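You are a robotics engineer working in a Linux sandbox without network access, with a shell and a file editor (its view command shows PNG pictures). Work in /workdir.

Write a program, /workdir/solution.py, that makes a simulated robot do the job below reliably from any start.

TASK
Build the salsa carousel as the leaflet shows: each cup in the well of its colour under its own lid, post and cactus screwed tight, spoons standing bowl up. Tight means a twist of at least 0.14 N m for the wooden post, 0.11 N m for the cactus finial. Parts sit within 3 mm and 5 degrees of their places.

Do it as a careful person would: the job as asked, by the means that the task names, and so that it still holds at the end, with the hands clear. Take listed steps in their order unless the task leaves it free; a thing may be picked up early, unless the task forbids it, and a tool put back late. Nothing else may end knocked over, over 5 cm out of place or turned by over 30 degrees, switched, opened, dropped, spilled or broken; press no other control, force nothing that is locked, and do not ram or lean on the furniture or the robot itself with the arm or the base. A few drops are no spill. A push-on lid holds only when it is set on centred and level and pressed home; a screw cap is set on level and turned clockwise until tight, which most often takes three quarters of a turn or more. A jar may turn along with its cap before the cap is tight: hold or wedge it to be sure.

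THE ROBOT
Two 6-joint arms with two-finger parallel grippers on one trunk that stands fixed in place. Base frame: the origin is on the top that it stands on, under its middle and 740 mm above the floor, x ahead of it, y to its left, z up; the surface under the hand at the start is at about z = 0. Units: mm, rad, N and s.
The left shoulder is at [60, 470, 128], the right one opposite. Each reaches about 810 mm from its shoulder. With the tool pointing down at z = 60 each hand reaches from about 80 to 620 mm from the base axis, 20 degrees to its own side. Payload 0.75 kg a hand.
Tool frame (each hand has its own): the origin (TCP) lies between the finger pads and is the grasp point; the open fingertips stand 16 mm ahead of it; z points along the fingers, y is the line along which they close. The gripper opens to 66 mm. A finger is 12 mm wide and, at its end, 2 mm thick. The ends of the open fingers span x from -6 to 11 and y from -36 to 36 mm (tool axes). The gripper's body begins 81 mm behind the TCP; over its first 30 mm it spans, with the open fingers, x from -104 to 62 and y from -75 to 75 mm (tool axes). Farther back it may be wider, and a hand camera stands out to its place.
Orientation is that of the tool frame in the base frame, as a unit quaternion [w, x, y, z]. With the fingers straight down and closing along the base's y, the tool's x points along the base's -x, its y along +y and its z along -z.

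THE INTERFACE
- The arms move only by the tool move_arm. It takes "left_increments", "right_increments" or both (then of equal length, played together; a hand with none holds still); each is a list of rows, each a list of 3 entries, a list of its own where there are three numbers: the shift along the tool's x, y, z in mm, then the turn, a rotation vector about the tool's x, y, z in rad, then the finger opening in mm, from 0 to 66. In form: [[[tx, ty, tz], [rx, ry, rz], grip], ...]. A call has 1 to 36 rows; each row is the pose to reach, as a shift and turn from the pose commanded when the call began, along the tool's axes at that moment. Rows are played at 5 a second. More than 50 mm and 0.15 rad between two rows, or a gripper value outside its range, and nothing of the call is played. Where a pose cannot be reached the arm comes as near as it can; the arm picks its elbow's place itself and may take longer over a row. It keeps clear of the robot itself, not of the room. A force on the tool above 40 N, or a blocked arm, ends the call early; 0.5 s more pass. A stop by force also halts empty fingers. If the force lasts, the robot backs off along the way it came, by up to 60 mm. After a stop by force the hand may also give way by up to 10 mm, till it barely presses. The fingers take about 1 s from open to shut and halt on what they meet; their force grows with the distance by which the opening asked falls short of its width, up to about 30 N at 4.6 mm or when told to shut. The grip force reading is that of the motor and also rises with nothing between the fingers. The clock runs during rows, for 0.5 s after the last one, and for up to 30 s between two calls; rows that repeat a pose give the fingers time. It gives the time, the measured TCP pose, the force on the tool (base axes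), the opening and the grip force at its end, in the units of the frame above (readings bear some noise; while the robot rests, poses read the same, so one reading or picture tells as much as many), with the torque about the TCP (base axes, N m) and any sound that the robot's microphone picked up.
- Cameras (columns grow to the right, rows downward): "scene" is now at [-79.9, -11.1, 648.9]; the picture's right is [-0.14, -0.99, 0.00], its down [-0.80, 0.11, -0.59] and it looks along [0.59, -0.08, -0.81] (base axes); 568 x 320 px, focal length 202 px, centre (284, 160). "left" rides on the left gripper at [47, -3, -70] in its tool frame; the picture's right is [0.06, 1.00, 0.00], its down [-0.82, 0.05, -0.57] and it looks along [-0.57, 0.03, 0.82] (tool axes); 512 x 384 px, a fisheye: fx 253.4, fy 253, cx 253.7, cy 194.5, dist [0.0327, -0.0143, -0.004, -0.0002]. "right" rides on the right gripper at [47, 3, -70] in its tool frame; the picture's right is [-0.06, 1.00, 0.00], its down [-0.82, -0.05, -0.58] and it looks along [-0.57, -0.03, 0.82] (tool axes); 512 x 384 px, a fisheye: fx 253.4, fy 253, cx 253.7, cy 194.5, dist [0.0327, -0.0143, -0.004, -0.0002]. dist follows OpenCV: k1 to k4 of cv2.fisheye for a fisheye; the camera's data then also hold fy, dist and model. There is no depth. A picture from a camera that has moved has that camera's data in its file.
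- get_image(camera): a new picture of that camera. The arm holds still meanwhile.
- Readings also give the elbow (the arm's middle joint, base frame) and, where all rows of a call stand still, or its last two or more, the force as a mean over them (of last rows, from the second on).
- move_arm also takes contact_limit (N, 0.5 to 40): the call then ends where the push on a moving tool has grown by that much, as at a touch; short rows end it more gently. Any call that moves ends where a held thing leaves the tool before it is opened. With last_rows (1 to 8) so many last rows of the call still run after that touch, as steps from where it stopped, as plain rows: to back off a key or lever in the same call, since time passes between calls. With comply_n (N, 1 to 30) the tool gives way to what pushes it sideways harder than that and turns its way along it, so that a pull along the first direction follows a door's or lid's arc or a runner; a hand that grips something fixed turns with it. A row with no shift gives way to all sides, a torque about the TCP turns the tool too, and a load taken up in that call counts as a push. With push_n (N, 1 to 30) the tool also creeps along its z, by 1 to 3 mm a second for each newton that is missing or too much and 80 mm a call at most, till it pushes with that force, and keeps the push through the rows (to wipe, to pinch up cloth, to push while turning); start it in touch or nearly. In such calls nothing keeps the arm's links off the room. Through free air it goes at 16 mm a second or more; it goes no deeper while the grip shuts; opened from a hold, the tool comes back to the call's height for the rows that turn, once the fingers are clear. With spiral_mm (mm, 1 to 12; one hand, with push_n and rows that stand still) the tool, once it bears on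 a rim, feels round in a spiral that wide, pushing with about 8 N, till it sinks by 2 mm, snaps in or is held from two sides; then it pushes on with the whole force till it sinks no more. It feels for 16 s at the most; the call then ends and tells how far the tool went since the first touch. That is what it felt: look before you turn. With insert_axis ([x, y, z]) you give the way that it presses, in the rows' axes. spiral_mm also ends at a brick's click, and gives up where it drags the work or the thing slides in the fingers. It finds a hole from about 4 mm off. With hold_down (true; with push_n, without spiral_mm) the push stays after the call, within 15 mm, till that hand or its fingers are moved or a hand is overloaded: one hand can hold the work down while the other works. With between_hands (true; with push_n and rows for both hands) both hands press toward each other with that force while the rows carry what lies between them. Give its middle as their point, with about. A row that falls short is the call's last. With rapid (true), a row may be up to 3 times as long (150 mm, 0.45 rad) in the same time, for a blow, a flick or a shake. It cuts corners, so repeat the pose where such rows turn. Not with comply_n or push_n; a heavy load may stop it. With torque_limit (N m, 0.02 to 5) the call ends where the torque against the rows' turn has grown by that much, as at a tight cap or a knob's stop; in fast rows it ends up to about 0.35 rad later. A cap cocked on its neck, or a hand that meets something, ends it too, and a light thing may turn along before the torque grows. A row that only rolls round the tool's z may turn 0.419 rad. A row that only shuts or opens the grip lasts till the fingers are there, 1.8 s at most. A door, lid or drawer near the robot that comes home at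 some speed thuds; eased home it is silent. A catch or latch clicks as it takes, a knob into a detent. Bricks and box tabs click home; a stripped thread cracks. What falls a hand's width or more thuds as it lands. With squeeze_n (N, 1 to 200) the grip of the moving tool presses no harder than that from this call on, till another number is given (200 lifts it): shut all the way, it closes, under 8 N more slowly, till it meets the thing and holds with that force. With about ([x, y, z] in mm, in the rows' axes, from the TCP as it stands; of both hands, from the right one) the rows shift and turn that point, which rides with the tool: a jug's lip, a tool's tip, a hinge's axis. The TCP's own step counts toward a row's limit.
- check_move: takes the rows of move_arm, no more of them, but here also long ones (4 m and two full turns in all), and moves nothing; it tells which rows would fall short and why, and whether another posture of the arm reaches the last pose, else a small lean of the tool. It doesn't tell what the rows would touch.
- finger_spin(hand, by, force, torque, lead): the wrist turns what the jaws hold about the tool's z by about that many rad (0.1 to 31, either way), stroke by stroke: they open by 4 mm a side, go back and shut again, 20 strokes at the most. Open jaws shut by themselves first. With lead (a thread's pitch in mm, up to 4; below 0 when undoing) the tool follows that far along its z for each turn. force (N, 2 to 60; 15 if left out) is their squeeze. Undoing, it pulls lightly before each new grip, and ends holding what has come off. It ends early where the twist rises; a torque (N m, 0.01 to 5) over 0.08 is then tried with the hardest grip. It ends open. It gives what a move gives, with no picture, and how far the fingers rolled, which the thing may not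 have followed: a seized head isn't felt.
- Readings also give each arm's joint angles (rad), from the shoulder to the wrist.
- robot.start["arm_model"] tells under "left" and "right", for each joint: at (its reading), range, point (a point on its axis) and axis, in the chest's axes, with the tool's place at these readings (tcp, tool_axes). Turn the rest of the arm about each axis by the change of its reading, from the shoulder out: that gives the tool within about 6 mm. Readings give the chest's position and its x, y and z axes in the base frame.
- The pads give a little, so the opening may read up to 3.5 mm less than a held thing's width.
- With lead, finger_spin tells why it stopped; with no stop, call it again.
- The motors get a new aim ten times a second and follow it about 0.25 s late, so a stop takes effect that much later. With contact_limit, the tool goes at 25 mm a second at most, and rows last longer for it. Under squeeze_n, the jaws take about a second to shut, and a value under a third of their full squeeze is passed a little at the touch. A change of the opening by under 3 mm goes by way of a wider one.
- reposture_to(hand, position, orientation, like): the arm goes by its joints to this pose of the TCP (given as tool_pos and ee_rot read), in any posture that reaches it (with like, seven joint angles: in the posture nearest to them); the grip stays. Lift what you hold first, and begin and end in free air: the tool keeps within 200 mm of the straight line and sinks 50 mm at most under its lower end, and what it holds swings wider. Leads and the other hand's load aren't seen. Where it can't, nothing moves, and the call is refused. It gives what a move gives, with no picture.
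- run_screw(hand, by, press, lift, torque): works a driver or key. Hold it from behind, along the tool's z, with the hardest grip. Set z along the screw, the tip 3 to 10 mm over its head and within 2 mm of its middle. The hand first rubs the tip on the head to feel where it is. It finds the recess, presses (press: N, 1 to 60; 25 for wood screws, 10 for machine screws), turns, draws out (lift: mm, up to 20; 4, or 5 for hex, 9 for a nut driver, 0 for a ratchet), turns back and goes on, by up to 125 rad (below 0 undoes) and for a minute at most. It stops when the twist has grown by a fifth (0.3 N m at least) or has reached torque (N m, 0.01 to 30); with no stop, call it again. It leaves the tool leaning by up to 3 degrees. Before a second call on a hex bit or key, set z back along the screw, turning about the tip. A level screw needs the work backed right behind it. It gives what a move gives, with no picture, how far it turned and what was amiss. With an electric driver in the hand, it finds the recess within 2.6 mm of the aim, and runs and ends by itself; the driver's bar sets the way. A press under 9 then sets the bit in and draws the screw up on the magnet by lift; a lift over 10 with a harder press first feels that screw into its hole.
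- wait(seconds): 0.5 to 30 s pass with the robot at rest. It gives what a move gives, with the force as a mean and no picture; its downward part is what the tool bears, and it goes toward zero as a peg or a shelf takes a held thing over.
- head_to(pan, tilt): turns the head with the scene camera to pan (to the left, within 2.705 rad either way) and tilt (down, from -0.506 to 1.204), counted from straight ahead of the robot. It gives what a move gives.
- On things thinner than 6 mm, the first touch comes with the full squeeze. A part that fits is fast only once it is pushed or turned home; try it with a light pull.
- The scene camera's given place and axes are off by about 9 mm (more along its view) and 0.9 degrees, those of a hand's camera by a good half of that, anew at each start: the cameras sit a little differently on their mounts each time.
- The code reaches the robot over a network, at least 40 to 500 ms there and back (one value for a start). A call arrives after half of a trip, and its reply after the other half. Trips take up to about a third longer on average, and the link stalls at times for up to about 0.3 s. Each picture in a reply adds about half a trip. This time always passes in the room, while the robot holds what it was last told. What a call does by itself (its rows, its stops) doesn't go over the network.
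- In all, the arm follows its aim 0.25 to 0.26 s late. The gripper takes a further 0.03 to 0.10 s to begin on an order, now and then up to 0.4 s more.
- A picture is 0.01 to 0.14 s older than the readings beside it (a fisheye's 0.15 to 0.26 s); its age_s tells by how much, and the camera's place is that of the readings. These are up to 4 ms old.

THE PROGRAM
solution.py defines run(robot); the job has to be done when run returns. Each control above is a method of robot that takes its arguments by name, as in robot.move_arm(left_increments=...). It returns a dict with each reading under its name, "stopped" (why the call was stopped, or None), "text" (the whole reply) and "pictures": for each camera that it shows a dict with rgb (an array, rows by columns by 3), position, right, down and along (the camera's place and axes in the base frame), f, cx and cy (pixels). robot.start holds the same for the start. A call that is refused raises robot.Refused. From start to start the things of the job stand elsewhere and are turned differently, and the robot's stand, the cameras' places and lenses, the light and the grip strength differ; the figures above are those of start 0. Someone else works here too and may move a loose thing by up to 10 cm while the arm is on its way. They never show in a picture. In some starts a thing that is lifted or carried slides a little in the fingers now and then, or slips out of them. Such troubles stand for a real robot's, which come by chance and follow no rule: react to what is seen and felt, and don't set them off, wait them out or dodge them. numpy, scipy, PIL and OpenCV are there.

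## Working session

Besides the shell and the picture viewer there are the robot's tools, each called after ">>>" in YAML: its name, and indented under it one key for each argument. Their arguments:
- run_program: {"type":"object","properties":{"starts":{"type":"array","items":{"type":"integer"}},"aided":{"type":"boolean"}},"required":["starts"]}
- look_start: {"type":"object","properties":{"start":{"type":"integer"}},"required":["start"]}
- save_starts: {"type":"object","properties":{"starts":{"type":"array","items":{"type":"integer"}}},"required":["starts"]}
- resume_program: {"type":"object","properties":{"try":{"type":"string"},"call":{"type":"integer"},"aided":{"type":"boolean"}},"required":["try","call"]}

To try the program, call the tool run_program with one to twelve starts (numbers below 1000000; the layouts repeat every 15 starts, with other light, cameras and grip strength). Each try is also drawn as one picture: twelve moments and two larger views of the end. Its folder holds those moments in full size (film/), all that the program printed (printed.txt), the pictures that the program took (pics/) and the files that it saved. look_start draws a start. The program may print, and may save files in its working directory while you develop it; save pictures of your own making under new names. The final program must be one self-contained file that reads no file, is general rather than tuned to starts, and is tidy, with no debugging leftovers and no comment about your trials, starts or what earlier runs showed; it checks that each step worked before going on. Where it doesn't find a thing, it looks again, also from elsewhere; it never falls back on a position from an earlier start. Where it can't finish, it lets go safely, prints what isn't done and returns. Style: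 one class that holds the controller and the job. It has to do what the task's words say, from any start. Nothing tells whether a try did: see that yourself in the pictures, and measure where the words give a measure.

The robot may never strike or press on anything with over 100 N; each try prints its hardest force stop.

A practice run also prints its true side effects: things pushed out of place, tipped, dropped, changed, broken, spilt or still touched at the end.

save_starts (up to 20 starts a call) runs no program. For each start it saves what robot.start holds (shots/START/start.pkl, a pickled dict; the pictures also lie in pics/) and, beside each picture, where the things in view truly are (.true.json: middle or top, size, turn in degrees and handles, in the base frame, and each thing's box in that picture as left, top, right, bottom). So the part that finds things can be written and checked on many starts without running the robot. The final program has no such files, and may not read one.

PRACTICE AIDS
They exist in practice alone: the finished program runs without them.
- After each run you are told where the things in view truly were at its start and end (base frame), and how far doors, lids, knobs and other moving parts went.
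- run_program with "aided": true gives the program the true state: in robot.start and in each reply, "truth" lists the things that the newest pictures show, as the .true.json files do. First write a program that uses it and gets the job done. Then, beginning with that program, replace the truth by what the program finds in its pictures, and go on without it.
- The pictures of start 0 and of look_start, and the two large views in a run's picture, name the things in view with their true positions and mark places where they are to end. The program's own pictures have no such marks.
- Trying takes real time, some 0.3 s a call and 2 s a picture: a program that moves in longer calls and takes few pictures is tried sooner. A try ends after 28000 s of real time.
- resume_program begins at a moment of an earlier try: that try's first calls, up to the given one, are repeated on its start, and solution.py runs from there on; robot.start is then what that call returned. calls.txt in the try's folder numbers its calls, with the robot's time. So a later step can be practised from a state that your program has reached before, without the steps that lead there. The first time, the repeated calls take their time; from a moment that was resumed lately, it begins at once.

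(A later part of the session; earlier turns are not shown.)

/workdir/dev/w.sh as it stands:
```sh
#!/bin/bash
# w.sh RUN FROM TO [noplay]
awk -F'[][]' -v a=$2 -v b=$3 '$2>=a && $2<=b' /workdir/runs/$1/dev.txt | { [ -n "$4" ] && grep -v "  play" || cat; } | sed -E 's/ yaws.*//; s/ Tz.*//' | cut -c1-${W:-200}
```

View /tmp/a.png

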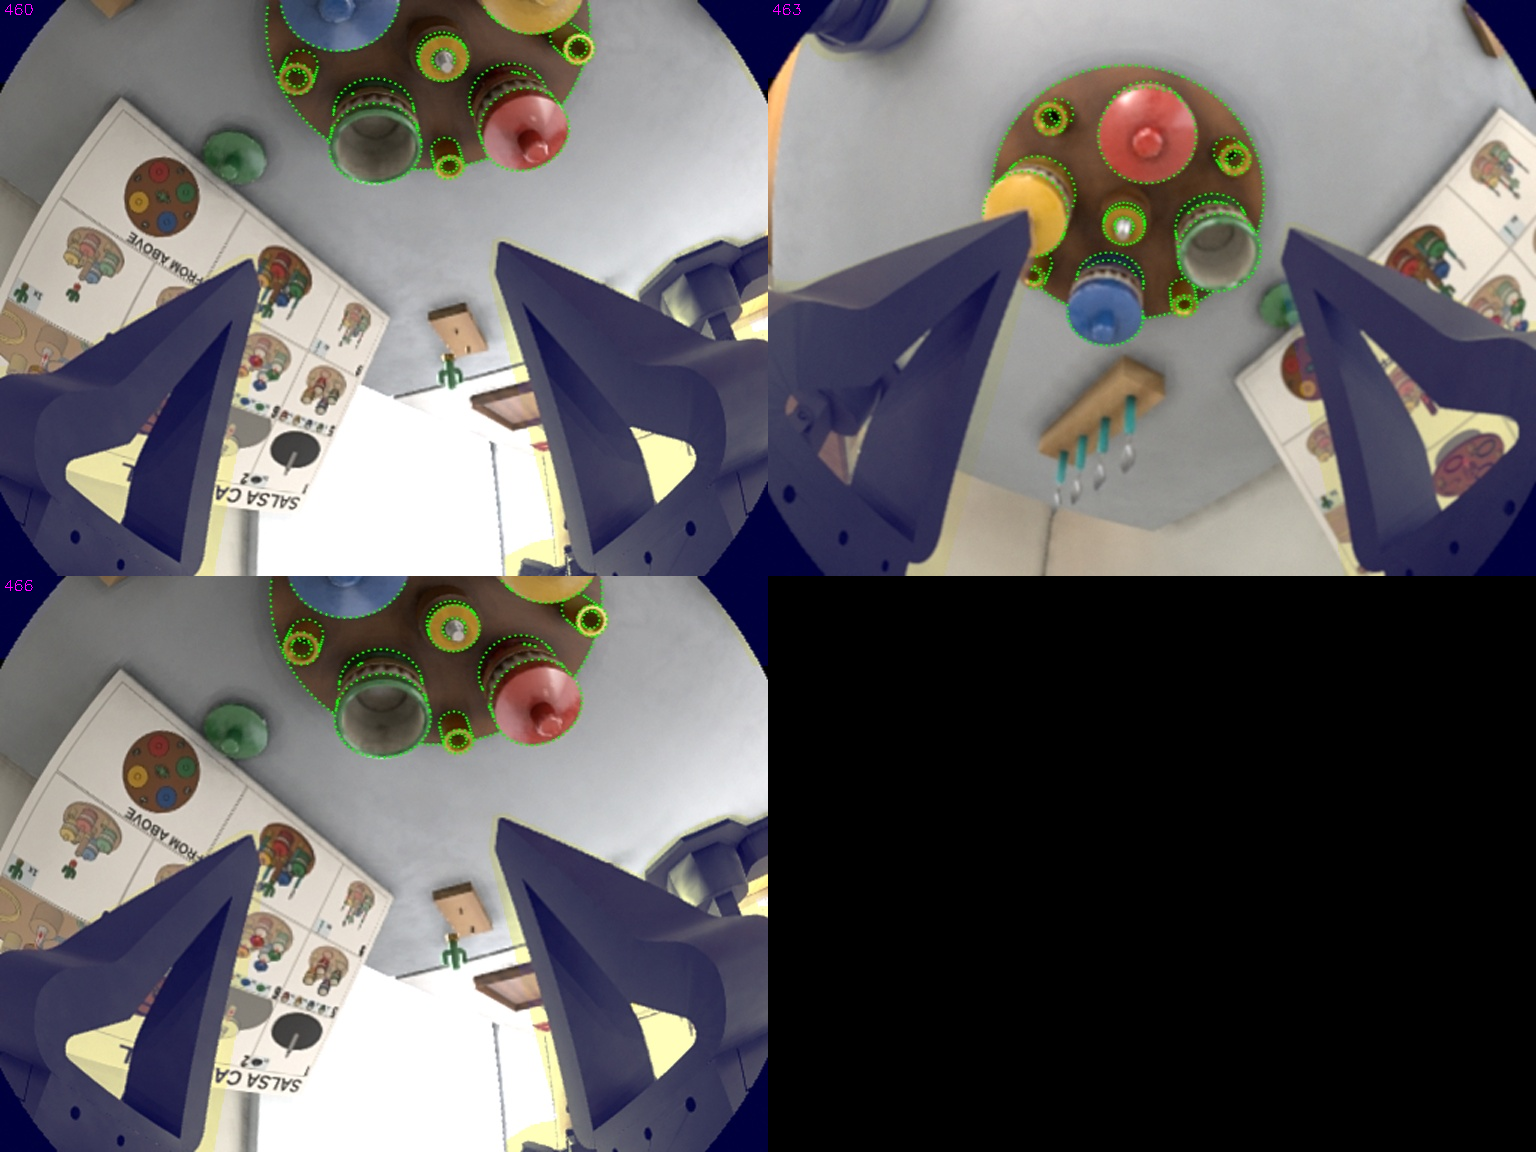

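```bash
cd /workdir/dev; cat p2_vision.py
```

```text
# ---------------------------------------------------------------------------------------------
# Vision. Things are found by matching drawn templates, and measured by fitting their edges.
# A scene is a list of (body, pose).

OPPONENT = np.array([[0.25, 0.25, 0.25], [0.71, -0.71, 0], [0.41, 0.41, -0.82]], np.float32)
RGB = np.array(list(COLOURS.values()), np.float32)
TABLE_LOW, TABLE_HIGH = np.array([-60, -620]), np.array([660, 650])


def tint(rgb):
    """Log brightness and two hues that hardly change with the light."""
    total = rgb.sum(-1, keepdims=True) + 40
    return np.concatenate([0.2 * np.log(total), rgb @ OPPONENT[1:].T * 2 / total], -1).astype(np.float32)


TINTS = tint(RGB) - tint(RGB[0])


def make_view(picture):
    rgb = np.asarray(picture["rgb"]).astype(np.float32)
    axes = rotation_of(np.stack([picture["right"], picture["down"], picture["along"]], 1))
    dist = picture["dist"] if picture.get("model") == "fisheye" else None
    unlit = cv2.morphologyEx((cv2.blur(rgb, (5, 5)).max(2) < 9).astype(np.uint8), cv2.MORPH_OPEN, np.ones((9, 9)))
    return SimpleNamespace(
        pose=pose(picture["position"], axes), rgb=rgb, dist=dist, blind=cv2.dilate(unlit, np.ones((11, 11))) > 0,
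        focal=np.array([picture["f"], picture.get("fy", picture["f"])]), centre=np.array([picture["cx"], picture["cy"]]))


def fisheye_stretch(dist, angle):
    square = angle * angle
    return 1 + square * (dist[0] + square * (dist[1] + square * (dist[2] + square * dist[3])))


def project(view, points):
    local = (points - view.pose[:3, 3]) @ view.pose[:3, :3]
    if view.dist is None:
        return view.centre + view.focal * local[..., :2] / np.maximum(local[..., 2:], 1e-3)
    radius = np.hypot(local[..., :1], local[..., 1:2]) + 1e-9
    angle = np.minimum(np.arctan2(radius, local[..., 2:]), 1.6)
    return view.centre + view.focal * local[..., :2] / radius * angle * fisheye_stretch(view.dist, angle)


def rays(view, pixels):
    plane = (np.asarray(pixels, float) - view.centre) / view.focal
    radius = np.hypot(plane[..., :1], plane[..., 1:]) + 1e-12
    angle = np.arctan(radius) if view.dist is None else np.minimum(radius, 1.6)
    for _ in range(0 if view.dist is None else 3):
        angle = np.minimum(radius / fisheye_stretch(view.dist, angle), 1.6)
    return np.concatenate([plane * np.sin(angle) / radius, np.cos(angle)], -1) @ view.pose[:3, :3].T


def at_height(view, pixels, height):
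    direction, eye = rays(view, pixels), view.pose[:3, 3]
    return eye + direction * (height - eye[2]) / np.minimum(direction[..., 2:], -1e-3)


def on_table(points):
    return ((points[..., :2] > TABLE_LOW) & (points[..., :2] < TABLE_HIGH)).all(-1)


def pixel_grid(left, top, columns, rows, step):
    return np.stack(np.meshgrid(left + step * np.arange(columns), top + step * np.arange(rows)), -1)


def visible(view, pixels):
    rows, columns = view.blind.shape
    x, y = pixels[..., 0], pixels[..., 1]
    blind = view.blind[np.clip(y, 0, rows - 1).astype(int), np.clip(x, 0, columns - 1).astype(int)]
    return (x > 2) & (x < columns - 3) & (y > 2) & (y < rows - 3) & ~blind


def blind_out(view, points, margin, spared=0):
    """Leaves the hull of these points out of every measurement, but for the spared pixels."""
    ahead = points[(points - view.pose[:3, 3]) @ view.pose[:3, 2] > 5]
    if len(ahead) > 2:
        mask = np.zeros(view.blind.shape, np.uint8)
        hull = cv2.convexHull(np.clip(project(view, ahead), -3000, 3000).round().astype(np.int32))
        view.blind = view.blind | (cv2.dilate(cv2.fillConvexPoly(mask, hull, 1), np.ones((2 * margin + 1,) * 2)) > spared)


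def develop(view):
    """Evens out the light and the colour cast, taking the bare table as grey."""
    small, (rows, columns) = view.rgb[2::4, 2::4], view.blind.shape
    places, hue = at_height(view, pixel_grid(2, 2, small.shape[1], small.shape[0], 4), 0), tint(small)
    bare = on_table(places) & ~view.blind[2::4, 2::4] & (np.hypot(hue[..., 1], hue[..., 2]) < 0.12)
    if bare.sum() < 100:
        bare = ~view.blind[2::4, 2::4]
    bare &= small.sum(2) > 0.55 * np.percentile(small.sum(2)[bare], 70)
    view.rgb = view.rgb * (RGB[0] / np.maximum(np.median(small[bare], 0), 20))
    view.image, hue = view.rgb @ OPPONENT.T, tint(view.rgb[2::4, 2::4])
    weight = (bare & (np.hypot(hue[..., 1], hue[..., 2]) < 0.05)).astype(np.float32)
    _, patches, details, _ = cv2.connectedComponentsWithStats(cv2.erode(weight, np.ones((2, 2))).astype(np.uint8))
    wide = (patches > 0) & (details[patches, cv2.CC_STAT_AREA] > 60)
    view.table = cv2.convexHull(np.vstack([places[wide][:, :2], view.pose[:2, 3]]).astype(np.float32))
    ground = cv2.GaussianBlur((hue - tint(RGB[0])) * weight[..., None], (0, 0), 5)
    ground /= cv2.GaussianBlur(weight, (0, 0), 5)[..., None] + 0.02
    view.tint = (tint(view.rgb) - tint(RGB[0]) - cv2.resize(ground, (columns, rows))) * ~view.blind[..., None]
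    smooth = cv2.GaussianBlur(view.image, (0, 0), 1.0)
    view.slope = np.stack(np.gradient(smooth, axis=(1, 0)), 2) * ~view.blind[..., None, None]


def off_table(view, point):
    """How far a point lies outside the table, as the picture shows it."""
    return max(-cv2.pointPolygonTest(view.table, (float(point[0]), float(point[1])), True), 0)


def hit_piece(piece, origin, directions):
    """Distance along each ray to the piece and the material there, in the piece's frame."""
    with np.errstate(all="ignore"):
        if piece.outline is None:
            planes = np.stack([(-piece.half - origin) / directions, (piece.half - origin) / directions])
            enter, leave = planes.min(0).max(1), planes.max(0).min(1)
            return np.where((enter < leave) & (enter > 0), enter, np.inf), np.full(len(enter), piece.material)
        (r0, z0), (r1, z1), rise = piece.outline[:-1].T, piece.outline[1:].T, directions[:, 2:]
        slope = (r1 - r0) / np.where(z0 == z1, 1, z1 - z0)
        radius = r0 + slope * (origin[2] - z0)
        flat, across = (directions[:, :2] ** 2).sum(1)[:, None], (directions[:, :2] @ origin[:2])[:, None]
        a, b = flat - (slope * rise) ** 2, across - radius * slope * rise
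        root = np.sqrt(b * b - a * (origin[:2] @ origin[:2] - radius ** 2))
        depth = np.full(a.shape, np.inf)
        for t in ((-b - root) / a, (-b + root) / a):
            height = origin[2] + t * rise
            depth = np.where((t > 0) & (t < depth) & ((height - z0) * (height - z1) <= 0), t, depth)
        t = (z0 - origin[2]) / rise
        r = np.sqrt(origin[:2] @ origin[:2] + 2 * t * across + t * t * flat)
        depth = np.where(z0 == z1, np.where((t > 0) & ((r - r0) * (r - r1) <= 0), t, np.inf), depth)
    return depth.min(1), piece.material[depth.argmin(1)]


def cast(view, pixels, scene):
    """The material, the number of the body and its distance at each pixel."""
    eye, directions = view.pose[:3, 3], rays(view, pixels.reshape(-1, 2))
    depth = np.full(len(directions), np.inf)
    material, owner = np.zeros(len(depth), int), np.full(len(depth), -1)

    def passing(chosen, centre, radius):
        offset = centre - eye
        return chosen[offset @ offset - (directions[chosen] @ offset) ** 2 < radius ** 2]

    for number, (body, where) in enumerate(scene):
        near = passing(np.arange(len(depth)), apply(where, body.middle), body.bound)
        for piece in body.pieces if len(near) else ():
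            frame = where @ piece.pose
            hits = passing(near, frame[:3, 3], np.linalg.norm(piece.half))
            if len(hits):
                found, made_of = hit_piece(piece, (eye - frame[:3, 3]) @ frame[:3, :3], directions[hits] @ frame[:3, :3])
                closer = found < depth[hits]
                hits = hits[closer]
                depth[hits], material[hits], owner[hits] = found[closer], made_of[closer], number
    return [array.reshape(pixels.shape[:-1]) for array in (material, owner, depth)]


def line_points(start, end, step):
    count = int(np.clip(np.linalg.norm(end - start) / step + 0.7, 1, 60))
    return start + ((np.arange(count) + 0.5) / count)[:, None] * (end - start), np.tile(unit(end - start), (count, 1))


def piece_contour(piece, eye, step):
    """Runs of points, with their tangents, where a piece may show an edge."""
    if piece.outline is None:
        corners = np.array(list(product((-1, 1), repeat=3)))
        return [line_points(a * piece.half, b * piece.half, step)
                for a, b in combinations(corners, 2) if (a != b).sum() == 1]
    runs = []
    for radius, height in piece.outline[piece.outline[:, 0] > 0]:
        angles = np.linspace(0, 2 * np.pi, int(np.clip(2 * np.pi * radius / step, 12, 160)), endpoint=False)
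        outward = np.stack([np.cos(angles), np.sin(angles), 0 * angles], 1)
        runs.append((radius * outward + height * UP, outward[:, [1, 0, 2]] * [-1, 1, 0]))
    for (r0, z0), (r1, z1) in zip(piece.outline[:-1], piece.outline[1:]):
        cosine = (r0 + (r1 - r0) * (eye[2] - z0) / (z1 - z0)) / (np.hypot(*eye[:2]) + 1e-9) if z0 != z1 else 1
        for side in (-1, 1) if abs(cosine) < 1 else ():
            outward = level(heading(eye) + side * np.arccos(cosine))
            runs.append(line_points(r0 * outward + z0 * UP, r1 * outward + z1 * UP, step))
    return runs


def edge_normals(view, points, tangents):
    pixels = project(view, points)
    along = unit(project(view, points + 0.05 * tangents) - pixels)
    return pixels, along[:, ::-1] * [1, -1]


def body_edges(view, body, where, others):
    """The edges that a body should show, each with the step in colour across it."""
    eye, points, tangents = view.pose[:3, 3], [], []
    step = min(np.linalg.norm(apply(where, body.middle) - eye) * 4 / view.focal[0], body.bound / 6)
    for piece in body.pieces:
        for run, along in piece_contour(piece, apply(inverse(where @ piece.pose), eye), step):
            points.append(apply(piece.pose, run))
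            tangents.append(along @ piece.pose[:3, :3].T)
    points = np.vstack(points)
    pixels, normals = edge_normals(view, apply(where, points), np.vstack(tangents) @ where[:3, :3].T)
    seen = visible(view, pixels)
    points, pixels, normals = points[seen], pixels[seen], normals[seen]
    sides = np.stack([-normals, normals])
    material, owner, depth = cast(view, pixels + 0.15 * sides, [(body, where), *others])
    x, y = (pixels + 1.5 * sides).round().astype(int).T
    glare = (view.rgb[y, x].min(2).T > 210) & (owner == 0) & (RGB[material].sum(2) < 600)
    contrast = (RGB[material[1]] - RGB[material[0]]) @ OPPONENT.T
    distance = np.linalg.norm(apply(where, points) - eye, axis=1)
    real = ((np.linalg.norm(contrast, axis=1) > 18) & (material != MATERIAL["mixed"]).all(0) & ~glare.any(0)
            & (np.where(owner == 0, depth, np.inf).min(0) < np.inf) & (depth.min(0) > distance - 6))
    return SimpleNamespace(points=points[real], normals=normals[real], contrast=unit(contrast[real]))


def edge_strength(slope, contrast):
    """How much of a slope is the expected one. A shadow may hide the step in brightness, but not that in hue."""
    hue = contrast[..., 1:]
    strengths = [np.maximum((seen * wanted).sum(-1), 0) ** 2 / (np.linalg.norm(seen, axis=-1) + 1e-6) for seen, wanted in (
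        (slope, contrast), (slope[..., 1:], unit(hue) * (np.linalg.norm(hue, axis=-1, keepdims=True) > 0.5)))]
    return np.maximum(strengths[0], 1.1 * strengths[1])


def seek_edges(view, pixels, edges, reach):
    """How far along each normal the likeliest edge lies, and how strong it is."""
    pitch = 0.5 if reach < 5 else 1.0
    offsets = np.arange(-reach - 2 * pitch, reach + 2.01 * pitch, pitch)
    line = pixels[:, None] + offsets[None, :, None] * edges.normals[:, None]
    profile = 0
    for aside in (-1, 0, 1):
        where = (line + aside * (edges.normals[:, None, ::-1] * [-1, 1])).astype(np.float32)
        profile = profile + cv2.remap(view.image, where, None, cv2.INTER_CUBIC, borderMode=cv2.BORDER_REPLICATE) / 3
    slope = (profile[:, 2:] - profile[:, :-2]) / (2 * pitch)
    strength = edge_strength(slope, edges.contrast[:, None])
    before, at, after = strength[:, :-2], strength[:, 1:-1], strength[:, 2:]
    score = at * ((at >= after) & (at > before) & visible(view, line[:, 2:-2])) * np.exp(-0.5 * (offsets[2:-2] / reach) ** 2)
    best = np.arange(len(pixels)), score.argmax(1)
    curve = np.minimum(before[best] - 2 * at[best] + after[best], -1e-6)
    return offsets[2:-2][best[1]] + 0.5 * pitch * np.clip((before[best] - after[best]) / curve, -1, 1), score[best]


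def pixel_jacobian(view, points, about):
    """The pixels of some points, and how a twist about a point moves them."""
    pixels = project(view, points)
    shift = np.stack([project(view, points + 0.01 * axis) - pixels for axis in np.eye(3)], 2) * 100
    return pixels, np.concatenate([shift, np.cross((points - about)[:, None], shift)], 2)


def best_shift(view, pixels, edges, spread):
    """The shift in the picture, likely under this spread, at which the edges show best."""
    reach = int(min(3 * np.sqrt(spread.diagonal().max()), 44) / 2) + 1
    shifts = pixel_grid(-2 * reach, -2 * reach, 2 * reach + 1, 2 * reach + 1, 2).reshape(-1, 2)
    few = slice(None, None, len(pixels) // 90 + 1)
    spots = np.clip(pixels[few].round().astype(int) + shifts[:, None], 0, np.array(view.blind.shape[::-1]) - 1)
    slope = np.einsum("snac,na->snc", view.slope[spots[..., 1], spots[..., 0]], edges.normals[few].astype(np.float32))
    match = edge_strength(slope, edges.contrast[few])
    match /= match + 5
    return shifts[np.argmax(match.mean(1) - 0.006 * (shifts @ np.linalg.inv(spread) * shifts).sum(1))]


def fit_pose(view, find_edges, where, spread, coarse=(7,)):
    """Fits a pose, known to within this covariance of its twist, to the edges in the picture.

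    Gives the pose, the information that the picture holds on it, and the share of edges that showed.
    """
    first, edges, prior = where, find_edges(where), np.linalg.inv(spread)
    result = SimpleNamespace(pose=where, information=None, share=0.0)
    if len(edges.points) < 12:
        return result
    pixels, jacobian = pixel_jacobian(view, apply(where, edges.points), where[:3, 3])
    mean = jacobian.mean(0)
    blur, reaches = mean @ spread @ mean.T + 0.25 * np.eye(2), (4, 2.5, 2)
    if blur.diagonal().max() > 3:
        where = twisted(where, spread @ mean.T @ np.linalg.solve(blur, best_shift(view, pixels, edges, blur)))
        reaches = (*coarse, *reaches)
    for reach in reaches:
        if reach > 2 and where is not first:
            edges = find_edges(where)
        if len(edges.points) < 12:
            return result
        pixels = project(view, apply(where, edges.points))
        offsets, strength = seek_edges(view, pixels, edges, reach)
        target, trust = pixels + offsets[:, None] * edges.normals, np.clip(strength / 3 - 1, 0, 1)
        for scale in (reach / 2, reach / 3, reach / 4):
            pixels, jacobian = pixel_jacobian(view, apply(where, edges.points), where[:3, 3])
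            jacobian, miss = np.einsum("na,nak->nk", edges.normals, jacobian), ((target - pixels) * edges.normals).sum(1)
            weight = trust / (1 + (miss / scale) ** 2) / (2 * scale) ** 2
            information, pull = jacobian.T @ (jacobian * weight[:, None]), jacobian.T @ (weight * miss)
            step = np.linalg.solve(information + prior, pull - prior @ twist_between(first, where))
            where = twisted(where, step)
    return SimpleNamespace(pose=where, information=information, pull=pull - information @ step,
                           share=np.mean((trust > 0.5) & (abs(miss) < 1.2)))


def likeness(tints, colour):
    wanted = TINTS[MATERIAL[colour]]
    along = tints @ wanted / (wanted @ wanted)
    astray = np.linalg.norm(tints - along[..., None] * wanted, axis=-1) / np.linalg.norm(wanted)
    return np.clip(np.minimum(along, 1) - 1.5 * astray, 0, 1).astype(np.float32)


def colour_spots(view, colour, size, height, count):
    """Places on the table, at this height, that show the most of a colour."""
    columns, rows = (TABLE_HIGH - TABLE_LOW) // 3
    grid = np.dstack([pixel_grid(*TABLE_LOW, columns, rows, 3), np.full((rows, columns), height)])
    plan = cv2.remap(likeness(view.tint, colour) * ~view.blind, project(view, grid).astype(np.float32), None,
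                     cv2.INTER_LINEAR)
    plan = cv2.GaussianBlur(plan, (0, 0), size / 6, borderType=cv2.BORDER_CONSTANT)
    peaks = (plan == cv2.dilate(plan, np.ones((int(size / 3) * 2 + 1,) * 2))) & (plan > 0.02)
    return [spot for spot in grid[peaks][np.argsort(-plan[peaks])] if off_table(view, spot) < 20][:count]


def match_template(view, scene, reach):
    """Slides a drawing of the scene over the picture, up to reach mm. Gives the best score and shift."""
    body, where = scene[0]
    centre = apply(where, body.middle)
    corners = project(view, np.vstack([apply(place, shape.points) for shape, place in scene]))
    step = max(1, int(np.ptp(corners, axis=0).max() / 30))
    if step > 14:
        return 0.0, np.zeros(3)
    left, top = np.floor(corners.min(0)) - 5 * step
    columns, rows = (np.ptp(corners, axis=0) / step).astype(int) + 11
    material, owner, _ = cast(view, pixel_grid(left - step / 4, top - step / 4, 2 * columns, 2 * rows, step / 2), scene)
    drawing = cv2.GaussianBlur(cv2.resize(TINTS[material], (columns, rows), interpolation=cv2.INTER_AREA), (0, 0), 0.6)
    support = sum(cv2.dilate((owner[::2, ::2] >= 0).astype(np.float32), np.ones((size, size))) for size in (5, 11)) / 2
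    slack = int(np.clip(reach * view.focal[0] / np.linalg.norm(centre - view.pose[:3, 3]) / step, 2, 40))
    fine = pixel_grid(left - (slack + 0.25) * step, top - (slack + 0.25) * step,
                      2 * (columns + 2 * slack), 2 * (rows + 2 * slack), step / 2).astype(np.float32)
    patch, shown = (cv2.resize(layer, None, fx=0.5, fy=0.5, interpolation=cv2.INTER_AREA) for layer in (
        cv2.remap(view.tint, fine, None, cv2.INTER_LINEAR), visible(view, fine).astype(np.float32)))
    energy = (cv2.matchTemplate((patch ** 2).sum(2) * shown, support, cv2.TM_CCORR)
              + cv2.matchTemplate(0.4 + 0.6 * shown, (drawing ** 2).sum(2), cv2.TM_CCORR))
    score = 2 * cv2.matchTemplate(patch * shown[..., None], drawing, cv2.TM_CCORR) / (energy + 1e-6)
    _, best, _, spot = cv2.minMaxLoc(score)
    return best, at_height(view, project(view, centre) + (np.array(spot) - slack) * step, centre[2]) - centre
```

```bash
cd /workdir/dev; cat p1_shapes.py; sed -n 30,90p p0_geom.py; sed -n 120,171p p3_kin.py
```

```text
# ---------------------------------------------------------------------------------------------
# Shapes of the parts, made of turned pieces and slabs. They serve both vision and planning.

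COLOURS = dict(
    table=(170, 170, 170), red=(180, 80, 72), yellow=(215, 170, 70), green=(80, 132, 88), blue=(72, 100, 152),
    wood=(155, 105, 73), pine=(195, 158, 112), hole=(45, 28, 15), brass=(215, 175, 70), bronze=(115, 72, 20),
    white=(242, 238, 232), shade=(80, 72, 62), iron=(68, 66, 64), steel=(170, 170, 172), cream=(170, 163, 145),
    glaze=(128, 118, 102), teal=(55, 150, 140), paper=(215, 212, 200), print=(110, 75, 45), ivory=(222, 215, 194),
    olive=(72, 60, 20), beech=(190, 130, 88), mixed=(150, 145, 130))
MATERIAL = {name: number for number, name in enumerate(COLOURS)}
WELL_COLOURS = ("yellow", "blue", "green", "red")
WELLS = [67.3 * level(np.pi / 4 + k * np.pi / 2) + 10 * UP for k in range(4)]
SOCKETS = [pose(86.3 * level(k * np.pi / 2) + 10 * UP, turn_z((k + 1) * np.pi / 2)) for k in range(4)]
RACK_HOLES = [pose((x, 0, 8)) for x in (-75, -25, 25, 75)]
SIDEWAYS = turn([0, np.pi / 2, 0])


def lathe(profile, position=(0, 0, 0), rotation=None):
    """A turned piece. Each entry is (radius, height), with the material where a new one begins."""
    outline = np.array([entry[:2] for entry in profile], float)
    names = []
    for entry in profile[:-1]:
        names.append(entry[2] if len(entry) > 2 else names[-1])
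    radius, middle = outline[:, 0].max(), (outline[:, 1].min() + outline[:, 1].max()) / 2
    return SimpleNamespace(
        outline=outline - [0, middle], material=np.array([MATERIAL[name] for name in names]),
        pose=pose(position, rotation) @ pose(middle * UP), half=np.array([radius, radius, np.ptp(outline[:, 1]) / 2]))


def rod(radius, low, high, material, position=(0, 0, 0), rotation=None):
    return lathe([(0, low, material), (radius, low), (radius, high), (0, high)], position, rotation)


def slab(size, material, position, rotation=None):
    return SimpleNamespace(outline=None, material=MATERIAL[material], pose=pose(position, rotation),
                           half=np.array(size) / 2)


def rim_points(piece):
    """Points round the two ends and the waist of a piece."""
    if piece.outline is None:
        return apply(piece.pose, np.array(list(product((-1, 1), repeat=3))) * piece.half)
    count = int(np.clip(piece.half[0] / 2, 8, 48))
    circle = np.array([level(angle) for angle in np.arange(count) * 2 * np.pi / count])
    heights = np.linspace(-1, 1, 2 + int(piece.half[2] / 8))
    return apply(piece.pose, np.vstack([(circle + height * UP) * piece.half for height in heights]))


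def make_body(*pieces):
    points = np.vstack([rim_points(piece) for piece in pieces])
    middle = (points.min(0) + points.max(0)) / 2
    return SimpleNamespace(pieces=pieces, points=points, middle=middle,
                           bound=np.linalg.norm(points - middle, axis=1).max() + 1)


def turntable_body():
    wells = [lathe([(28, 0, colour), (28, 4.4), (23.7, 4.4), (23.25, 0)], place)
             for colour, place in zip(WELL_COLOURS, WELLS)]
    sockets = [lathe([(10.5, 0, "bronze"), (10.5, 23.4, "brass"), (7.5, 23.4), (5.9, 21.5, "hole"), (5.9, 0)],
                     place[:3, 3]) for place in SOCKETS]
    return make_body(lathe([(6.4, 0, "wood"), (105, 0), (105, 10), (18, 10)]),
                     lathe([(18, 10, "wood"), (18, 34), (6.4, 34, "hole"), (6.4, 10), (6.4, 0)]), *wells, *sockets)


def cup_body(colour):
    return make_body(lathe([(0, 0, colour), (21.7, 0), (21.7, 5), (26, 12), (27.7, 21, "mixed"), (27.7, 28, "cream"),
                            (27.7, 37.2, colour), (28.2, 44), (26.2, 46), (24, 44.8, "glaze"), (23, 25),
                            (18.55, 2.6, "shade"), (0, 2.6)]))


def lid_body(colour):
    return make_body(lathe([(0, 0, "ivory"), (21, 0), (22.8, 6, colour), (27.8, 6), (27.8, 8.3), (7, 13)]),
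                     lathe([(7, 13, colour), (7, 26.5), (5.5, 28), (0, 28)]))


def cactus_body(high_side):
    """The arm on one side is a little higher than the other; a side of zero gives the mean of both."""
    def stem(radius, low, high, x):
        return lathe([(0, low, "green"), (radius, low), (radius, high - 2), (radius - 0.6, high - 0.6),
                      (radius - 2, high), (0, high)], (x, 0, 0))

    pieces = [lathe([(3, 6, "hole"), (3, 0, "brass"), (11, 0, "bronze"), (11, 11, "brass"), (7.9, 11)]),
              stem(7.9, 11, 61.2, 0)]
    for side in (-1, 1):
        elbow, tip = 29.5 + 3 * side * high_side, 52.6 + 2.6 * side * high_side
        pieces += [rod(5, 0, 14.8, "green", elbow * UP, turn([0, side * np.pi / 2, 0])),
                   rod(5, -1.5, 9.6, "green", (13.3 * side, 0, elbow), turn([0, side * np.pi / 4, 0])),
                   stem(5, elbow + 4.2, tip, 19 * side)]
    return make_body(*pieces)


def leaflet_body():
    lean = turn([0, 0.5, 0])
    pictures = [(150, 215, 33, "iron"), (50, 208, 33, "shade"), (-50, 223, 34, "print"), (-150, 212, 34, "mixed"),
                (150, 128, 30, "mixed"), (50, 128, 30, "mixed"), (-55, 125, 27, "mixed"), (-150, 122, 24, "mixed"),
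                (150, 36, 24, "mixed"), (22, 42, 35, "print"), (-126, 45, 34, "print")]
    return make_body(slab((8, 420, 310), "paper", lean @ [4, 0, 155], lean),
                     *[rod(radius, -0.5, 0, colour, lean @ [0, y, z], lean @ SIDEWAYS)
                       for y, z, radius, colour in pictures])


FOOT = make_body(lathe([(0, 0, "iron"), (70, 0), (70, 7), (30, 14), (6, 14)]),
                 lathe([(6, 14, "steel"), (6, 64), (4, 65), (4, 76), (3, 77), (0, 77)]))
# How the sides of these parts look depends on the light, and on what the polished brass mirrors.
RINGS = [make_body(lathe([(6.4, 0, "white"), (27, 0, side), (27, 8, "white"), (6.4, 8, "shade"), (6.4, 0)]))
         for side in ("white", "glaze")]
COLLARS = [make_body(lathe([(6.4, 0, face), (14, 0, "bronze"), (14, 8, face), (6.4, 8, "hole"), (6.4, 0)]))
           for face in ("brass", "olive")]
POSTS = [make_body(lathe([(4, 8, "hole"), (4, 0, "brass"), (11.5, 0, ferrule), (11.5, 9, "bronze"), (11.5, 12, shaft),
                          (11.5, 74.5), (2.9, 74.5)]), lathe([(2.9, 74.5, "steel"), (2.9, 83), (0, 83)]))
         for ferrule, shaft in (("bronze", "wood"), ("bronze", "beech"), ("mixed", "beech"))]
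SPOON = make_body(lathe([(0, 0, "teal"), (4, 0), (5.4, 2), (5.4, 66), (4, 70), (2, 70)]), rod(2, 70, 84, "mixed"),
                  *[rod(11.5, -4, 4, "mixed", (0, 0, z), turn([-np.pi / 2, 0, 0])) for z in (95, 105)])
RACK = make_body(slab((200, 56, 30), "pine", (0, 0, 15)))
PEG_BLOCK = make_body(slab((140, 56, 15), "pine", (0, 0, 7.5)), *[rod(3, 15, 27, "pine", (x, 0, 0)) for x in (-36, 36)])
    return Rotation.from_matrix(rotation).as_rotvec()


def turn_z(angle):
    return turn([0, 0, angle])


def rotation_of(columns):
    u, _, vt = np.linalg.svd(np.asarray(columns, float))
    return u @ vt


def inverse(matrix):
    return pose(-matrix[:3, :3].T @ matrix[:3, 3], matrix[:3, :3].T)


def apply(matrix, points):
    return np.asarray(points, float) @ matrix[:3, :3].T + matrix[:3, 3]


def twisted(matrix, twist, about=None):
    about = matrix[:3, 3] if about is None else about
    rotation = turn(twist[3:])
    return pose(about + rotation @ (matrix[:3, 3] - about) + twist[:3], rotation @ matrix[:3, :3])


def twist_between(start, end):
    return np.r_[end[:3, 3] - start[:3, 3], turn_vector(end[:3, :3] @ start[:3, :3].T)]


def unit(vector):
    vector = np.asarray(vector, float)
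    return vector / (np.linalg.norm(vector, axis=-1, keepdims=True) + 1e-12)


def align(source, target):
    """The smallest rotation that takes one direction to another."""
    axis = np.cross(source, target)
    return turn(unit(axis) * np.arctan2(np.linalg.norm(axis), np.dot(source, target)))


def wrap(angle, period=2 * np.pi):
    return (angle + period / 2) % period - period / 2


def heading(vector):
    return np.arctan2(vector[1], vector[0])


def level(angle):
    return np.array([np.cos(angle), np.sin(angle), 0.0])


def skew(v):
    return np.array([[0, -v[2], v[1]], [v[2], 0, -v[0]], [-v[1], v[0], 0.0]])

                 for z in (-91, -120, -150) if z == -91 or x in (-94, 52) or abs(y) == 65]
                + [(47, 0, -76, 18), (0, 0, -190, 50)])
MAST = make_body(rod(52, 0, 45, "iron"), rod(28, 0, 400, "iron", (5, 0, 30), turn([0, -0.36, 0])))
ARM_BASE = make_body(rod(108, 0, 20, "iron"), rod(72, 20, 90, "iron"), rod(55, 90, 170, "iron"),
                     slab((110, 110, 80), "iron", (-130, 0, 40)))
SHOULDER_ROOM = make_body(rod(75, 90, 230, "iron"))
HAND = make_body(slab((170, 150, 80), "iron", (-21, 0, -121)), slab((60, 120, 97), "iron", (0, 0, -32)),
                 rod(50, -240, -160, "iron"))
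LINK = make_body(rod(42, -40, 345, "iron"))
TABLE = make_body(slab((2000, 2000, 20), "table", (0, 0, -10)))


def on_fingers(points, opening):
    """Points on one shut finger, repeated on both fingers at this opening."""
    points = np.array(points, float)
    points[:, 1] += opening / 2
    mirrored = points.copy()
    mirrored[:, 1] *= -1
    return [points, mirrored]


def finger_edges(view, tool, opening):
    runs = [(start + np.linspace(0.05, 0.75, count)[:, None] * np.subtract(end, start), np.subtract(end, start))
            for start, end, count in FINGER_OUTLINE]
    points = np.vstack(on_fingers(np.vstack([run for run, _ in runs]), opening))
    tangents = np.vstack(on_fingers(np.vstack([np.tile(unit(along), (len(run), 1)) for run, along in runs]), 0))
    inside = np.repeat(np.vstack(on_fingers([(-1, 4.9, -33)], opening)), len(points) // 2, 0)
    pixels, normals = edge_normals(view, apply(tool, points), tangents @ tool[:3, :3].T)
    normals *= np.sign(((pixels - project(view, apply(tool, inside))) * normals).sum(1))[:, None]
    return SimpleNamespace(points=points, normals=normals, contrast=np.tile([1.0, 0, 0], (len(points), 1)))


def hand_balls(opening):
    """Balls (x, y, z, radius) that fill the gripper."""
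    return np.vstack([*on_fingers(FINGER, min(opening, MAX_OPENING)), PALM])


def make_solids(scene):
    pieces = [(piece, where @ piece.pose) for body, where in scene for piece in body.pieces]
    return SimpleNamespace(frames=np.array([frame for _, frame in pieces]), half=np.array([p.half for p, _ in pieces]),
                           turned=np.array([piece.outline is not None for piece, _ in pieces]))


def distances(solids, points):
    """The distance from each point to the nearest solid, where that is under 80 mm."""
    centres, reach = solids.frames[:, :3, 3], np.einsum("mij,mj->mi", abs(solids.frames[:, :3, :3]), solids.half) + 80
    near = ((centres + reach > points.min(0)) & (centres - reach < points.max(0))).all(1)
    local = abs((points - centres[near, None]) @ solids.frames[near, :3, :3])
    beyond, turned = local - solids.half[near, None], solids.turned[near]
    beyond[turned, :, 0] = np.hypot(local[turned, :, 0], local[turned, :, 1]) - solids.half[near][turned, :1]
    beyond[turned, :, 1] = -1e3
    return (np.linalg.norm(np.maximum(beyond, 0), axis=2) + np.minimum(beyond.max(2), 0)).min(0, initial=80)
```

```bash
cd /workdir/dev; ls ../runs/019_start76 ../runs/019_start76/film | head -50 | tr '\n' ' '; W=200 ./w.sh 019_start76 207 260 noplay | grep -v SITS | head -60
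```

```text
../runs/019_start76: calls.txt ck_0017.pkl ck_0059.pkl ck_0085.pkl ck_0107.pkl ck_0172.pkl ck_0195.pkl ck_0271.pkl dev.txt film film.png log.pkl ov pics printed.txt solution.py  ../runs/019_start76/film: 00_0s.png 01_31s.png 02_76s.png 03_103s.png 04_131s.png 05_182s.png 06_228s.png 07_308s.png 08_387s.png 09_483s.png 10_676s.png 11_731s.png [207] DROP green cup tilt 0.7 from [ 80.5 -47.1 103.1]
[209] SETBACK RuntimeError('rehearsed slip') play < travel < insert < insert < fit < advance
[210] truth green cup ([25.0, -78.0, 28.0], 90)
[210] LOSE green cup
[214] search right green cup True [ 43.9 -63.5  27.5] 0.0
[216] look right ['green cup'] True green cup:0.87/4.3/13.2 FAIL:  green cup err [-3.   7.5  3.4] tilt 90/89.8
[216] INSPECT
[219] look left ['red cup'] True turntable:0.85/0.5/0.2 red cup:1.00/0.4/0.5 yellow cup:0.85/0.7/0.8 collar:0.91/0.3/0.2 FAIL:  red cup err [-2.3  8.1  0.6] tilt 0/0.2
[219] PLAN green cup None cpu 0.5
[219] CRANK 109
[219] PLAN turntable ('left', 1.9, 0) cpu 1.0
[221] look left ['turntable'] True turntable:0.88/0.6/0.2 yellow cup:0.93/0.8/0.3 collar:0.62/0.4/0.1 FAIL:  turntable err [-2.3  8.7  0.3] tilt 0/0.1
[223] look left ['turntable'] True turntable:0.88/0.6/0.2 yellow cup:0.90/0.7/0.2 FAIL:  turntable err [-2.3  8.7  0.3] tilt 0/0.1
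[225] look left ['turntable'] True turntable:0.86/0.5/0.2 yellow cup:0.90/0.6/0.1 FAIL:  turntable err [-2.3  8.7  0.3] tilt 0/0.1
[230] look left ['turntable'] True turntable:0.89/1.0/1.6 yellow cup:0.91/1.1/0.2 blue lid:1.00/0.5/0.2 FAIL:  turntable err [-2.2  8.6  0.3] tilt 0/0.1
[230] PLAN green cup None cpu 0.4
[230] MAKE ROOM green cup
[230] ASIDE green cup
[230] PLAN green cup None cpu 1.1
[230] SETBACK RuntimeError('no grasp takes the green cup to its place') fit < advance < logged
[233] look right ['green cup'] True green cup:0.90/0.4/7.3 FAIL:  green cup err [-3.   7.7  2.9] tilt 90/89.7
[233] PLAN green cup None cpu 0.6
[233] MAKE ROOM green cup
[233] ASIDE green cup
[233] PLAN green cup None cpu 1.5
[233] SETBACK RuntimeError('no grasp takes the green cup to its place') fit < advance < logged
[235] look right ['green cup'] True green cup:0.87/0.5/0.5 FAIL:  green cup err [-3.1  7.8  3. ] tilt 90/89.8
[235] PLAN blue cup ('left', 3.2, 24) cpu 1.7
[239] look left ['blue cup'] True turntable:0.90/1.2/0.5 blue cup:0.74/1.1/0.8 blue lid:0.98/0.4/0.4 red lid:0.96/0.6/0.3 FAIL:  blue cup err [-1.5  8.2  0.8] tilt 0/0.4
[241] look left ['blue cup'] False blue lid:0.89/0.5/0.2 red lid:0.92/0.5/0.2 FAIL:blue cup  blue cup err [ 53.5 -51.8   0.8] tilt 0/0.4
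[241] SETBACK RuntimeError('the blue cup does not show where it was') reach_for < pick < fit < advance < logged
[246] look right ['blue cup'] False green cup:0.73/2.1/0.6 FAIL:blue cup  blue cup err [ 53.4 -51.7   0.8] tilt 0/0.4
[246] truth blue cup ([146.0, -88.0, 23.0], 0)
[246] LOSE blue cup
[246] search right blue cup True [144.6 -78.8   0. ] 1.0
[248] look right ['blue cup'] True blue cup:1.00/1.2/0.3 green cup:0.79/0.9/0.4 collar:0.88/1.1/0.1 FAIL:  blue cup err [-2.   8.3  0. ] tilt 0/0.0
[248] PLAN blue cup ('left', 1.7, 0) cpu 0.6
[251] look left ['blue cup'] True turntable:0.90/1.1/0.5 blue cup:0.99/1.3/0.5 green cup:0.71/0.6/0.6 blue lid:1.00/0.2/0.1 FAIL:  blue cup err [-2.   7.7  0. ] tilt 0/0.0
[253] look left ['blue cup'] True blue cup:0.90/0.6/0.5 green cup:0.60/0.5/0.6 blue lid:0.92/0.4/0.4 red lid:0.93/0.6/0.1 FAIL:  blue cup err [-2.   7.6  0. ] tilt 0/0.0
[258] look left ['blue cup'] True blue cup:0.82/0.2/0.4 green cup:0.47/0.6/0.3 blue lid:0.82/0.3/0.2 red lid:0.90/0.5/0.3 FAIL:  blue cup err [-2.   7.6  0. ] tilt 0/0.0
```

```bash
cd /workdir/dev; W=200 ./w.sh 019_start77 175 310 noplay | grep -v SITS | head -90
```

```text
[175] DROP yellow cup tilt -0.7 from [240.6  -9.9 141.2]
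[177] SETBACK RuntimeError('rehearsed slip') play < travel < insert < insert < fit < advance
[178] truth yellow cup ([54.0, -56.0, 28.0], 69)
[178] LOSE yellow cup
[182] search right yellow cup False [245.9   4.5 126.5] 0.8
[185] search scene yellow cup True [ 67.1 -36.2  27.5] 0.0
[187] look right ['yellow cup'] True yellow cup:0.68/8.4/17.8 yellow lid:1.00/0.5/0.0 green lid:0.95/0.4/0.3 FAIL:  yellow cup err [-3.8 -4.8  4.5] tilt 69/72.2
[187] INSPECT
[189] look right ['green cup'] True turntable:0.81/1.2/0.3 green cup:1.00/0.5/0.4 blue cup:0.93/0.8/0.2 collar:0.88/0.4/0.2 FAIL:  green cup err [-2.3 -4.6  0. ] tilt 0/0.1
[189] PLAN yellow cup ('right', 14.3, 12) cpu 1.0
[189] CRANK 130
[189] PLAN turntable ('left', 1.7, 0) cpu 1.0
[192] look left ['turntable'] True turntable:0.88/0.7/0.4 blue cup:0.87/1.1/0.6 green cup:0.92/0.6/0.2 collar:0.87/0.6/0.4 FAIL:  turntable err [-1.3 -3.8  0.1] tilt 0/0.1
[194] look left ['turntable'] True turntable:0.86/0.3/0.3 blue cup:0.93/0.9/0.3 green cup:0.92/0.6/0.1 collar:0.84/0.5/0.2 FAIL:  turntable err [-1.3 -3.7  0.1] tilt 0/0.1
[196] look left ['turntable'] True turntable:0.88/0.4/0.2 blue cup:0.94/0.9/0.7 green cup:0.93/0.8/0.5 collar:0.76/0.3/0.1 FAIL:  turntable err [-1.3 -3.7  0.1] tilt 0/0.1
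[201] look left ['turntable'] True turntable:0.83/1.6/1.8 green lid:0.96/0.7/0.0 blue cup:0.83/1.5/1.1 green cup:0.88/1.0/0.5 collar:0.86/0.5/0.5 FAIL:  turntable err [-1.7 -3.4  0.1] tilt 0/0.2
[201] PLAN yellow cup ('right', 13.5, 12) cpu 1.1
[201] CRANK 34
[201] PLAN turntable ('right', 1.3, 0) cpu 0.6
[204] look right ['turntable'] True turntable:0.86/0.3/0.3 blue cup:0.81/1.5/1.7!13 green cup:0.92/0.5/0.7 green lid:0.98/0.5/0.6 FAIL:  turntable err [-1.7 -3.8  0.1] tilt 0/0.2
[206] look right ['turntable'] True turntable:0.84/0.5/0.4 blue cup:0.92/1.2/0.9 green cup:0.90/0.5/0.7 green lid:0.93/0.6/0.9 FAIL:  turntable err [-1.7 -3.8  0.1] tilt 0/0.2
[208] look right ['turntable'] True turntable:0.88/0.4/0.4 blue cup:0.90/1.0/0.8 green cup:0.91/0.7/0.1 green lid:0.82/0.6/0.7 FAIL:  turntable err [-1.8 -3.9  0.1] tilt 0/0.2
[213] look right ['turntable'] True turntable:0.85/0.8/1.5 rack:1.00/0.6/0.7 fourth spoon:1.00/0.5/0.1 blue cup:0.86/1.0/1.1 green cup:0.94/0.7/0.4 blue lid:1.00/0.4/0.3 yellow cup:0.89/4.2/3.2 green 
[213] PLAN yellow cup ('right', 14.9, 12) cpu 1.1
[213] MAKE ROOM yellow cup
[213] PLAN yellow cup None cpu 1.1
[213] PLAN yellow cup None cpu 1.2
[213] ASIDE yellow lid
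[213] PLAN yellow lid ('right', 0.9, 0) cpu 0.1
[213] PLAN yellow lid ('right', 1.8, 0) cpu 1.0
[215] look right ['yellow lid'] True yellow lid:1.00/0.8/0.3 yellow cup:0.76/1.5/2.2 FAIL:  yellow lid err [-4. -2. -0.] tilt 0/0.0
[217] look right ['yellow lid'] True yellow lid:1.00/0.4/0.6 yellow cup:0.78/0.8/1.8 FAIL:  yellow lid err [-4.1 -1.9 -0. ] tilt 0/0.0
[219] look right ['yellow lid'] True yellow lid:1.00/0.4/0.7 yellow cup:0.85/0.6/0.9 FAIL:  yellow lid err [-4.  -1.8  0. ] tilt 0/0.0
[222] look right ['yellow lid'] True yellow lid:1.00/0.7/0.3 FAIL:  yellow lid err [-4.1 -1.6 -0.1] tilt 0/0.2
[224] look right ['yellow lid'] True rack:1.00/0.4/0.5 yellow lid:1.00/0.3/0.3 red lid:1.00/1.1/0.1 FAIL:  yellow lid err [-3.5 -5.2  0.5] tilt 1/0.5
[226] look right ['yellow lid'] True rack:1.00/0.7/0.5 yellow lid:1.00/0.2/0.2 red lid:1.00/0.3/0.4 FAIL:  yellow lid err [-3.5 -4.5  0.7] tilt 1/0.0
[228] LOWERED yellow lid [0.2 0.9 0.2] 0.2
[232] look right ['yellow lid'] True rack:1.00/1.1/0.5 yellow lid:1.00/1.6/0.7 red lid:1.00/0.7/0.1 FAIL:  yellow lid err [-4.1 -4.6  1.1] tilt 0/0.3
[232] PLAN yellow cup ('right', 12.8, 24) cpu 0.8
[232] MAKE ROOM yellow cup
[232] PLAN yellow cup None cpu 1.1
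[232] PLAN yellow cup None cpu 1.0
[232] ASIDE green lid
[232] PLAN green lid ('left', 0.8, 0) cpu 0.1
[232] PLAN green lid ('right', 1.6, 0) cpu 0.6
[234] look right ['green lid'] True turntable:0.90/1.0/0.4 green lid:1.00/0.4/0.4 collar:0.89/0.5/0.3 FAIL:  green lid err [-2.6 -2.3 -0. ] tilt 0/0.0
[236] look right ['green lid'] True turntable:0.91/0.8/0.3 green lid:0.97/0.4/0.7 FAIL:  green lid err [-2.6 -2.3 -0. ] tilt 0/0.0
[238] look right ['green lid'] True green lid:1.00/0.4/0.9 FAIL:  green lid err [-2.6 -2.3 -0. ] tilt 0/0.0
[241] look right ['green lid'] True turntable:0.91/1.2/0.4 green lid:0.99/1.5/0.9 collar:1.00/0.2/0.1 FAIL:  green lid err [-2.2 -2.9 -0.8] tilt 0/1.0
[243] look right ['green lid'] True green lid:0.99/0.5/0.6 yellow lid:1.00/1.0/0.8 blue cup:0.94/1.5/0.4 FAIL:  green lid err [-3.8 -4.3  0.5] tilt 2/0.2
[245] look right ['green lid'] True green lid:0.99/0.2/0.4 yellow lid:1.00/0.7/0.4 blue cup:0.91/1.3/0.3 FAIL:  green lid err [-3.2 -3.5  0.1] tilt 2/0.2
[247] LOWERED green lid [-0.2  1.4  0.2] 0.6
[251] look right ['green lid'] True turntable:0.82/0.5/0.6 second spoon:1.00/0.2/0.1 green lid:0.94/1.2/1.3 yellow lid:1.00/0.4/0.1 yellow cup:0.87/0.9/0.9 blue cup:0.91/1.2/0.5 FAIL:  green lid err [
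[251] PLAN yellow cup ('right', 13.1, 24) cpu 1.2
[251] MAKE ROOM yellow cup
[254] look right ['yellow cup'] True yellow cup:0.91/1.7/0.3 FAIL:  yellow cup err [-3.8 -2.6  0.7] tilt 69/69.6
[256] look right ['yellow cup'] True yellow cup:0.86/1.2/0.6 green lid:0.89/0.6/0.4 FAIL:  yellow cup err [-3.9 -2.6  0.7] tilt 69/69.6
[257] TEXT move_arm None ["right hand out of reach, approached as far as the arm can: row 3 (row 3: the arm would meet the robot's body; short by 5.0 mm and 0.0 rad)"]
[257] SETBACK RuntimeError('the right arm was stopped: it fell short') play < play < play < slide < home_in < reach_for
[259] PLAN yellow cup ('right', 13.0, 24) cpu 1.1
[259] MAKE ROOM yellow cup
[259] ASIDE yellow cup
[259] PLAN yellow cup None cpu 1.4
[261] look right ['yellow cup'] True yellow cup:0.88/0.8/0.1 FAIL:  yellow cup err [-3.9 -2.7  0.8] tilt 69/69.6
[263] look right ['yellow cup'] True yellow cup:0.85/0.9/0.2 green lid:0.87/0.4/0.3 FAIL:  yellow cup err [-3.9 -2.6  0.8] tilt 69/69.6
[264] TEXT move_arm None ["right hand out of reach, approached as far as the arm can: row 3 (row 3: the arm would meet the robot's body; short by 3.0 mm and 0.0 rad)"]
[264] SETBACK RuntimeError('the right arm was stopped: it fell short') play < play < play < slide < home_in < reach_for
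[266] PLAN red cup ('right', 4.3, 12) cpu 1.6
[269] look right ['red cup'] True red cup:1.00/1.4/0.3 red lid:1.00/0.9/0.0 FAIL:  red cup err [-5.8 -2.2  0. ] tilt 0/0.0
[271] look right ['red cup'] True red cup:1.00/0.5/0.3 red lid:1.00/0.5/0.2 green lid:0.83/0.6/0.1 FAIL:  red cup err [-5.7 -2.2  0. ] tilt 0/0.0
[273] look right ['red cup'] True red cup:0.99/0.9/0.3 red lid:0.94/0.3/0.6 green lid:0.83/0.2/0.1 FAIL:  red cup err [-5.7 -2.2  0. ] tilt 0/0.0
[276] look right ['red cup'] True red cup:0.98/0.5/0.3 red lid:1.00/0.7/0.3 FAIL:  red cup err [-5.5 -2.   0.5] tilt 1/0.7
[278] DROP red cup tilt -0.7 from [171.7  45.3 124.6]
[280] TEXT move_arm None ['heard: crash']
[280] SETBACK RuntimeError('rehearsed slip') play < travel < insert < insert < fit < advance
[281] truth red cup ([-2704.0, 10723.0, -60739.0], 87)
[281] LOSE red cup
[287] search left red cup True [195.2  77.9   0. ] 1.0
[289] look left ['red cup'] True turntable:0.84/0.5/1.3 green cup:0.88/0.4/1.2 red cup:0.95/6.2/11.2 blue cup:0.88/1.0/0.6 yellow cup:0.87/0.6/0.3 collar:0.89/0.3/0.4 FAIL:  red cup err [  2900.  -106
[289] INSPECT
[291] look left ['green cup'] True turntable:0.84/0.8/0.9 green cup:1.00/0.8/0.5 blue cup:0.89/1.1/0.8 collar:0.90/0.2/0.3 FAIL:  green cup err [-1.5 -3.8  0.7] tilt 0/0.3
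[291] PLAN red cup None cpu 1.8
[291] MAKE ROOM red cup
[291] ASIDE red cup
[291] PLAN red cup None cpu 1.7
[291] SETBACK RuntimeError('no grasp takes the red cup to its place') fit < advance < logged
[293] look left ['red cup'] False turntable:0.86/0.6/0.7 green cup:0.86/0.5/0.9 blue cup:0.96/0.7/0.4 yellow cup:0.85/0.7/0.3 collar:0.87/0.2/0.6 FAIL:  red cup err [  2900.  -10644.5  60754.1] tilt 8
[295] look left ['red cup'] True turntable:0.83/0.8/0.7 green cup:0.93/0.5/0.4 blue cup:0.88/1.2/0.9 red cup:1.00/2.7/6.1 collar:0.86/0.1/0.1 FAIL:  red cup err [  2899.8 -10644.7  60752.5] tilt 87/2.
[295] PLAN red cup None cpu 1.9
[295] MAKE ROOM red cup
```

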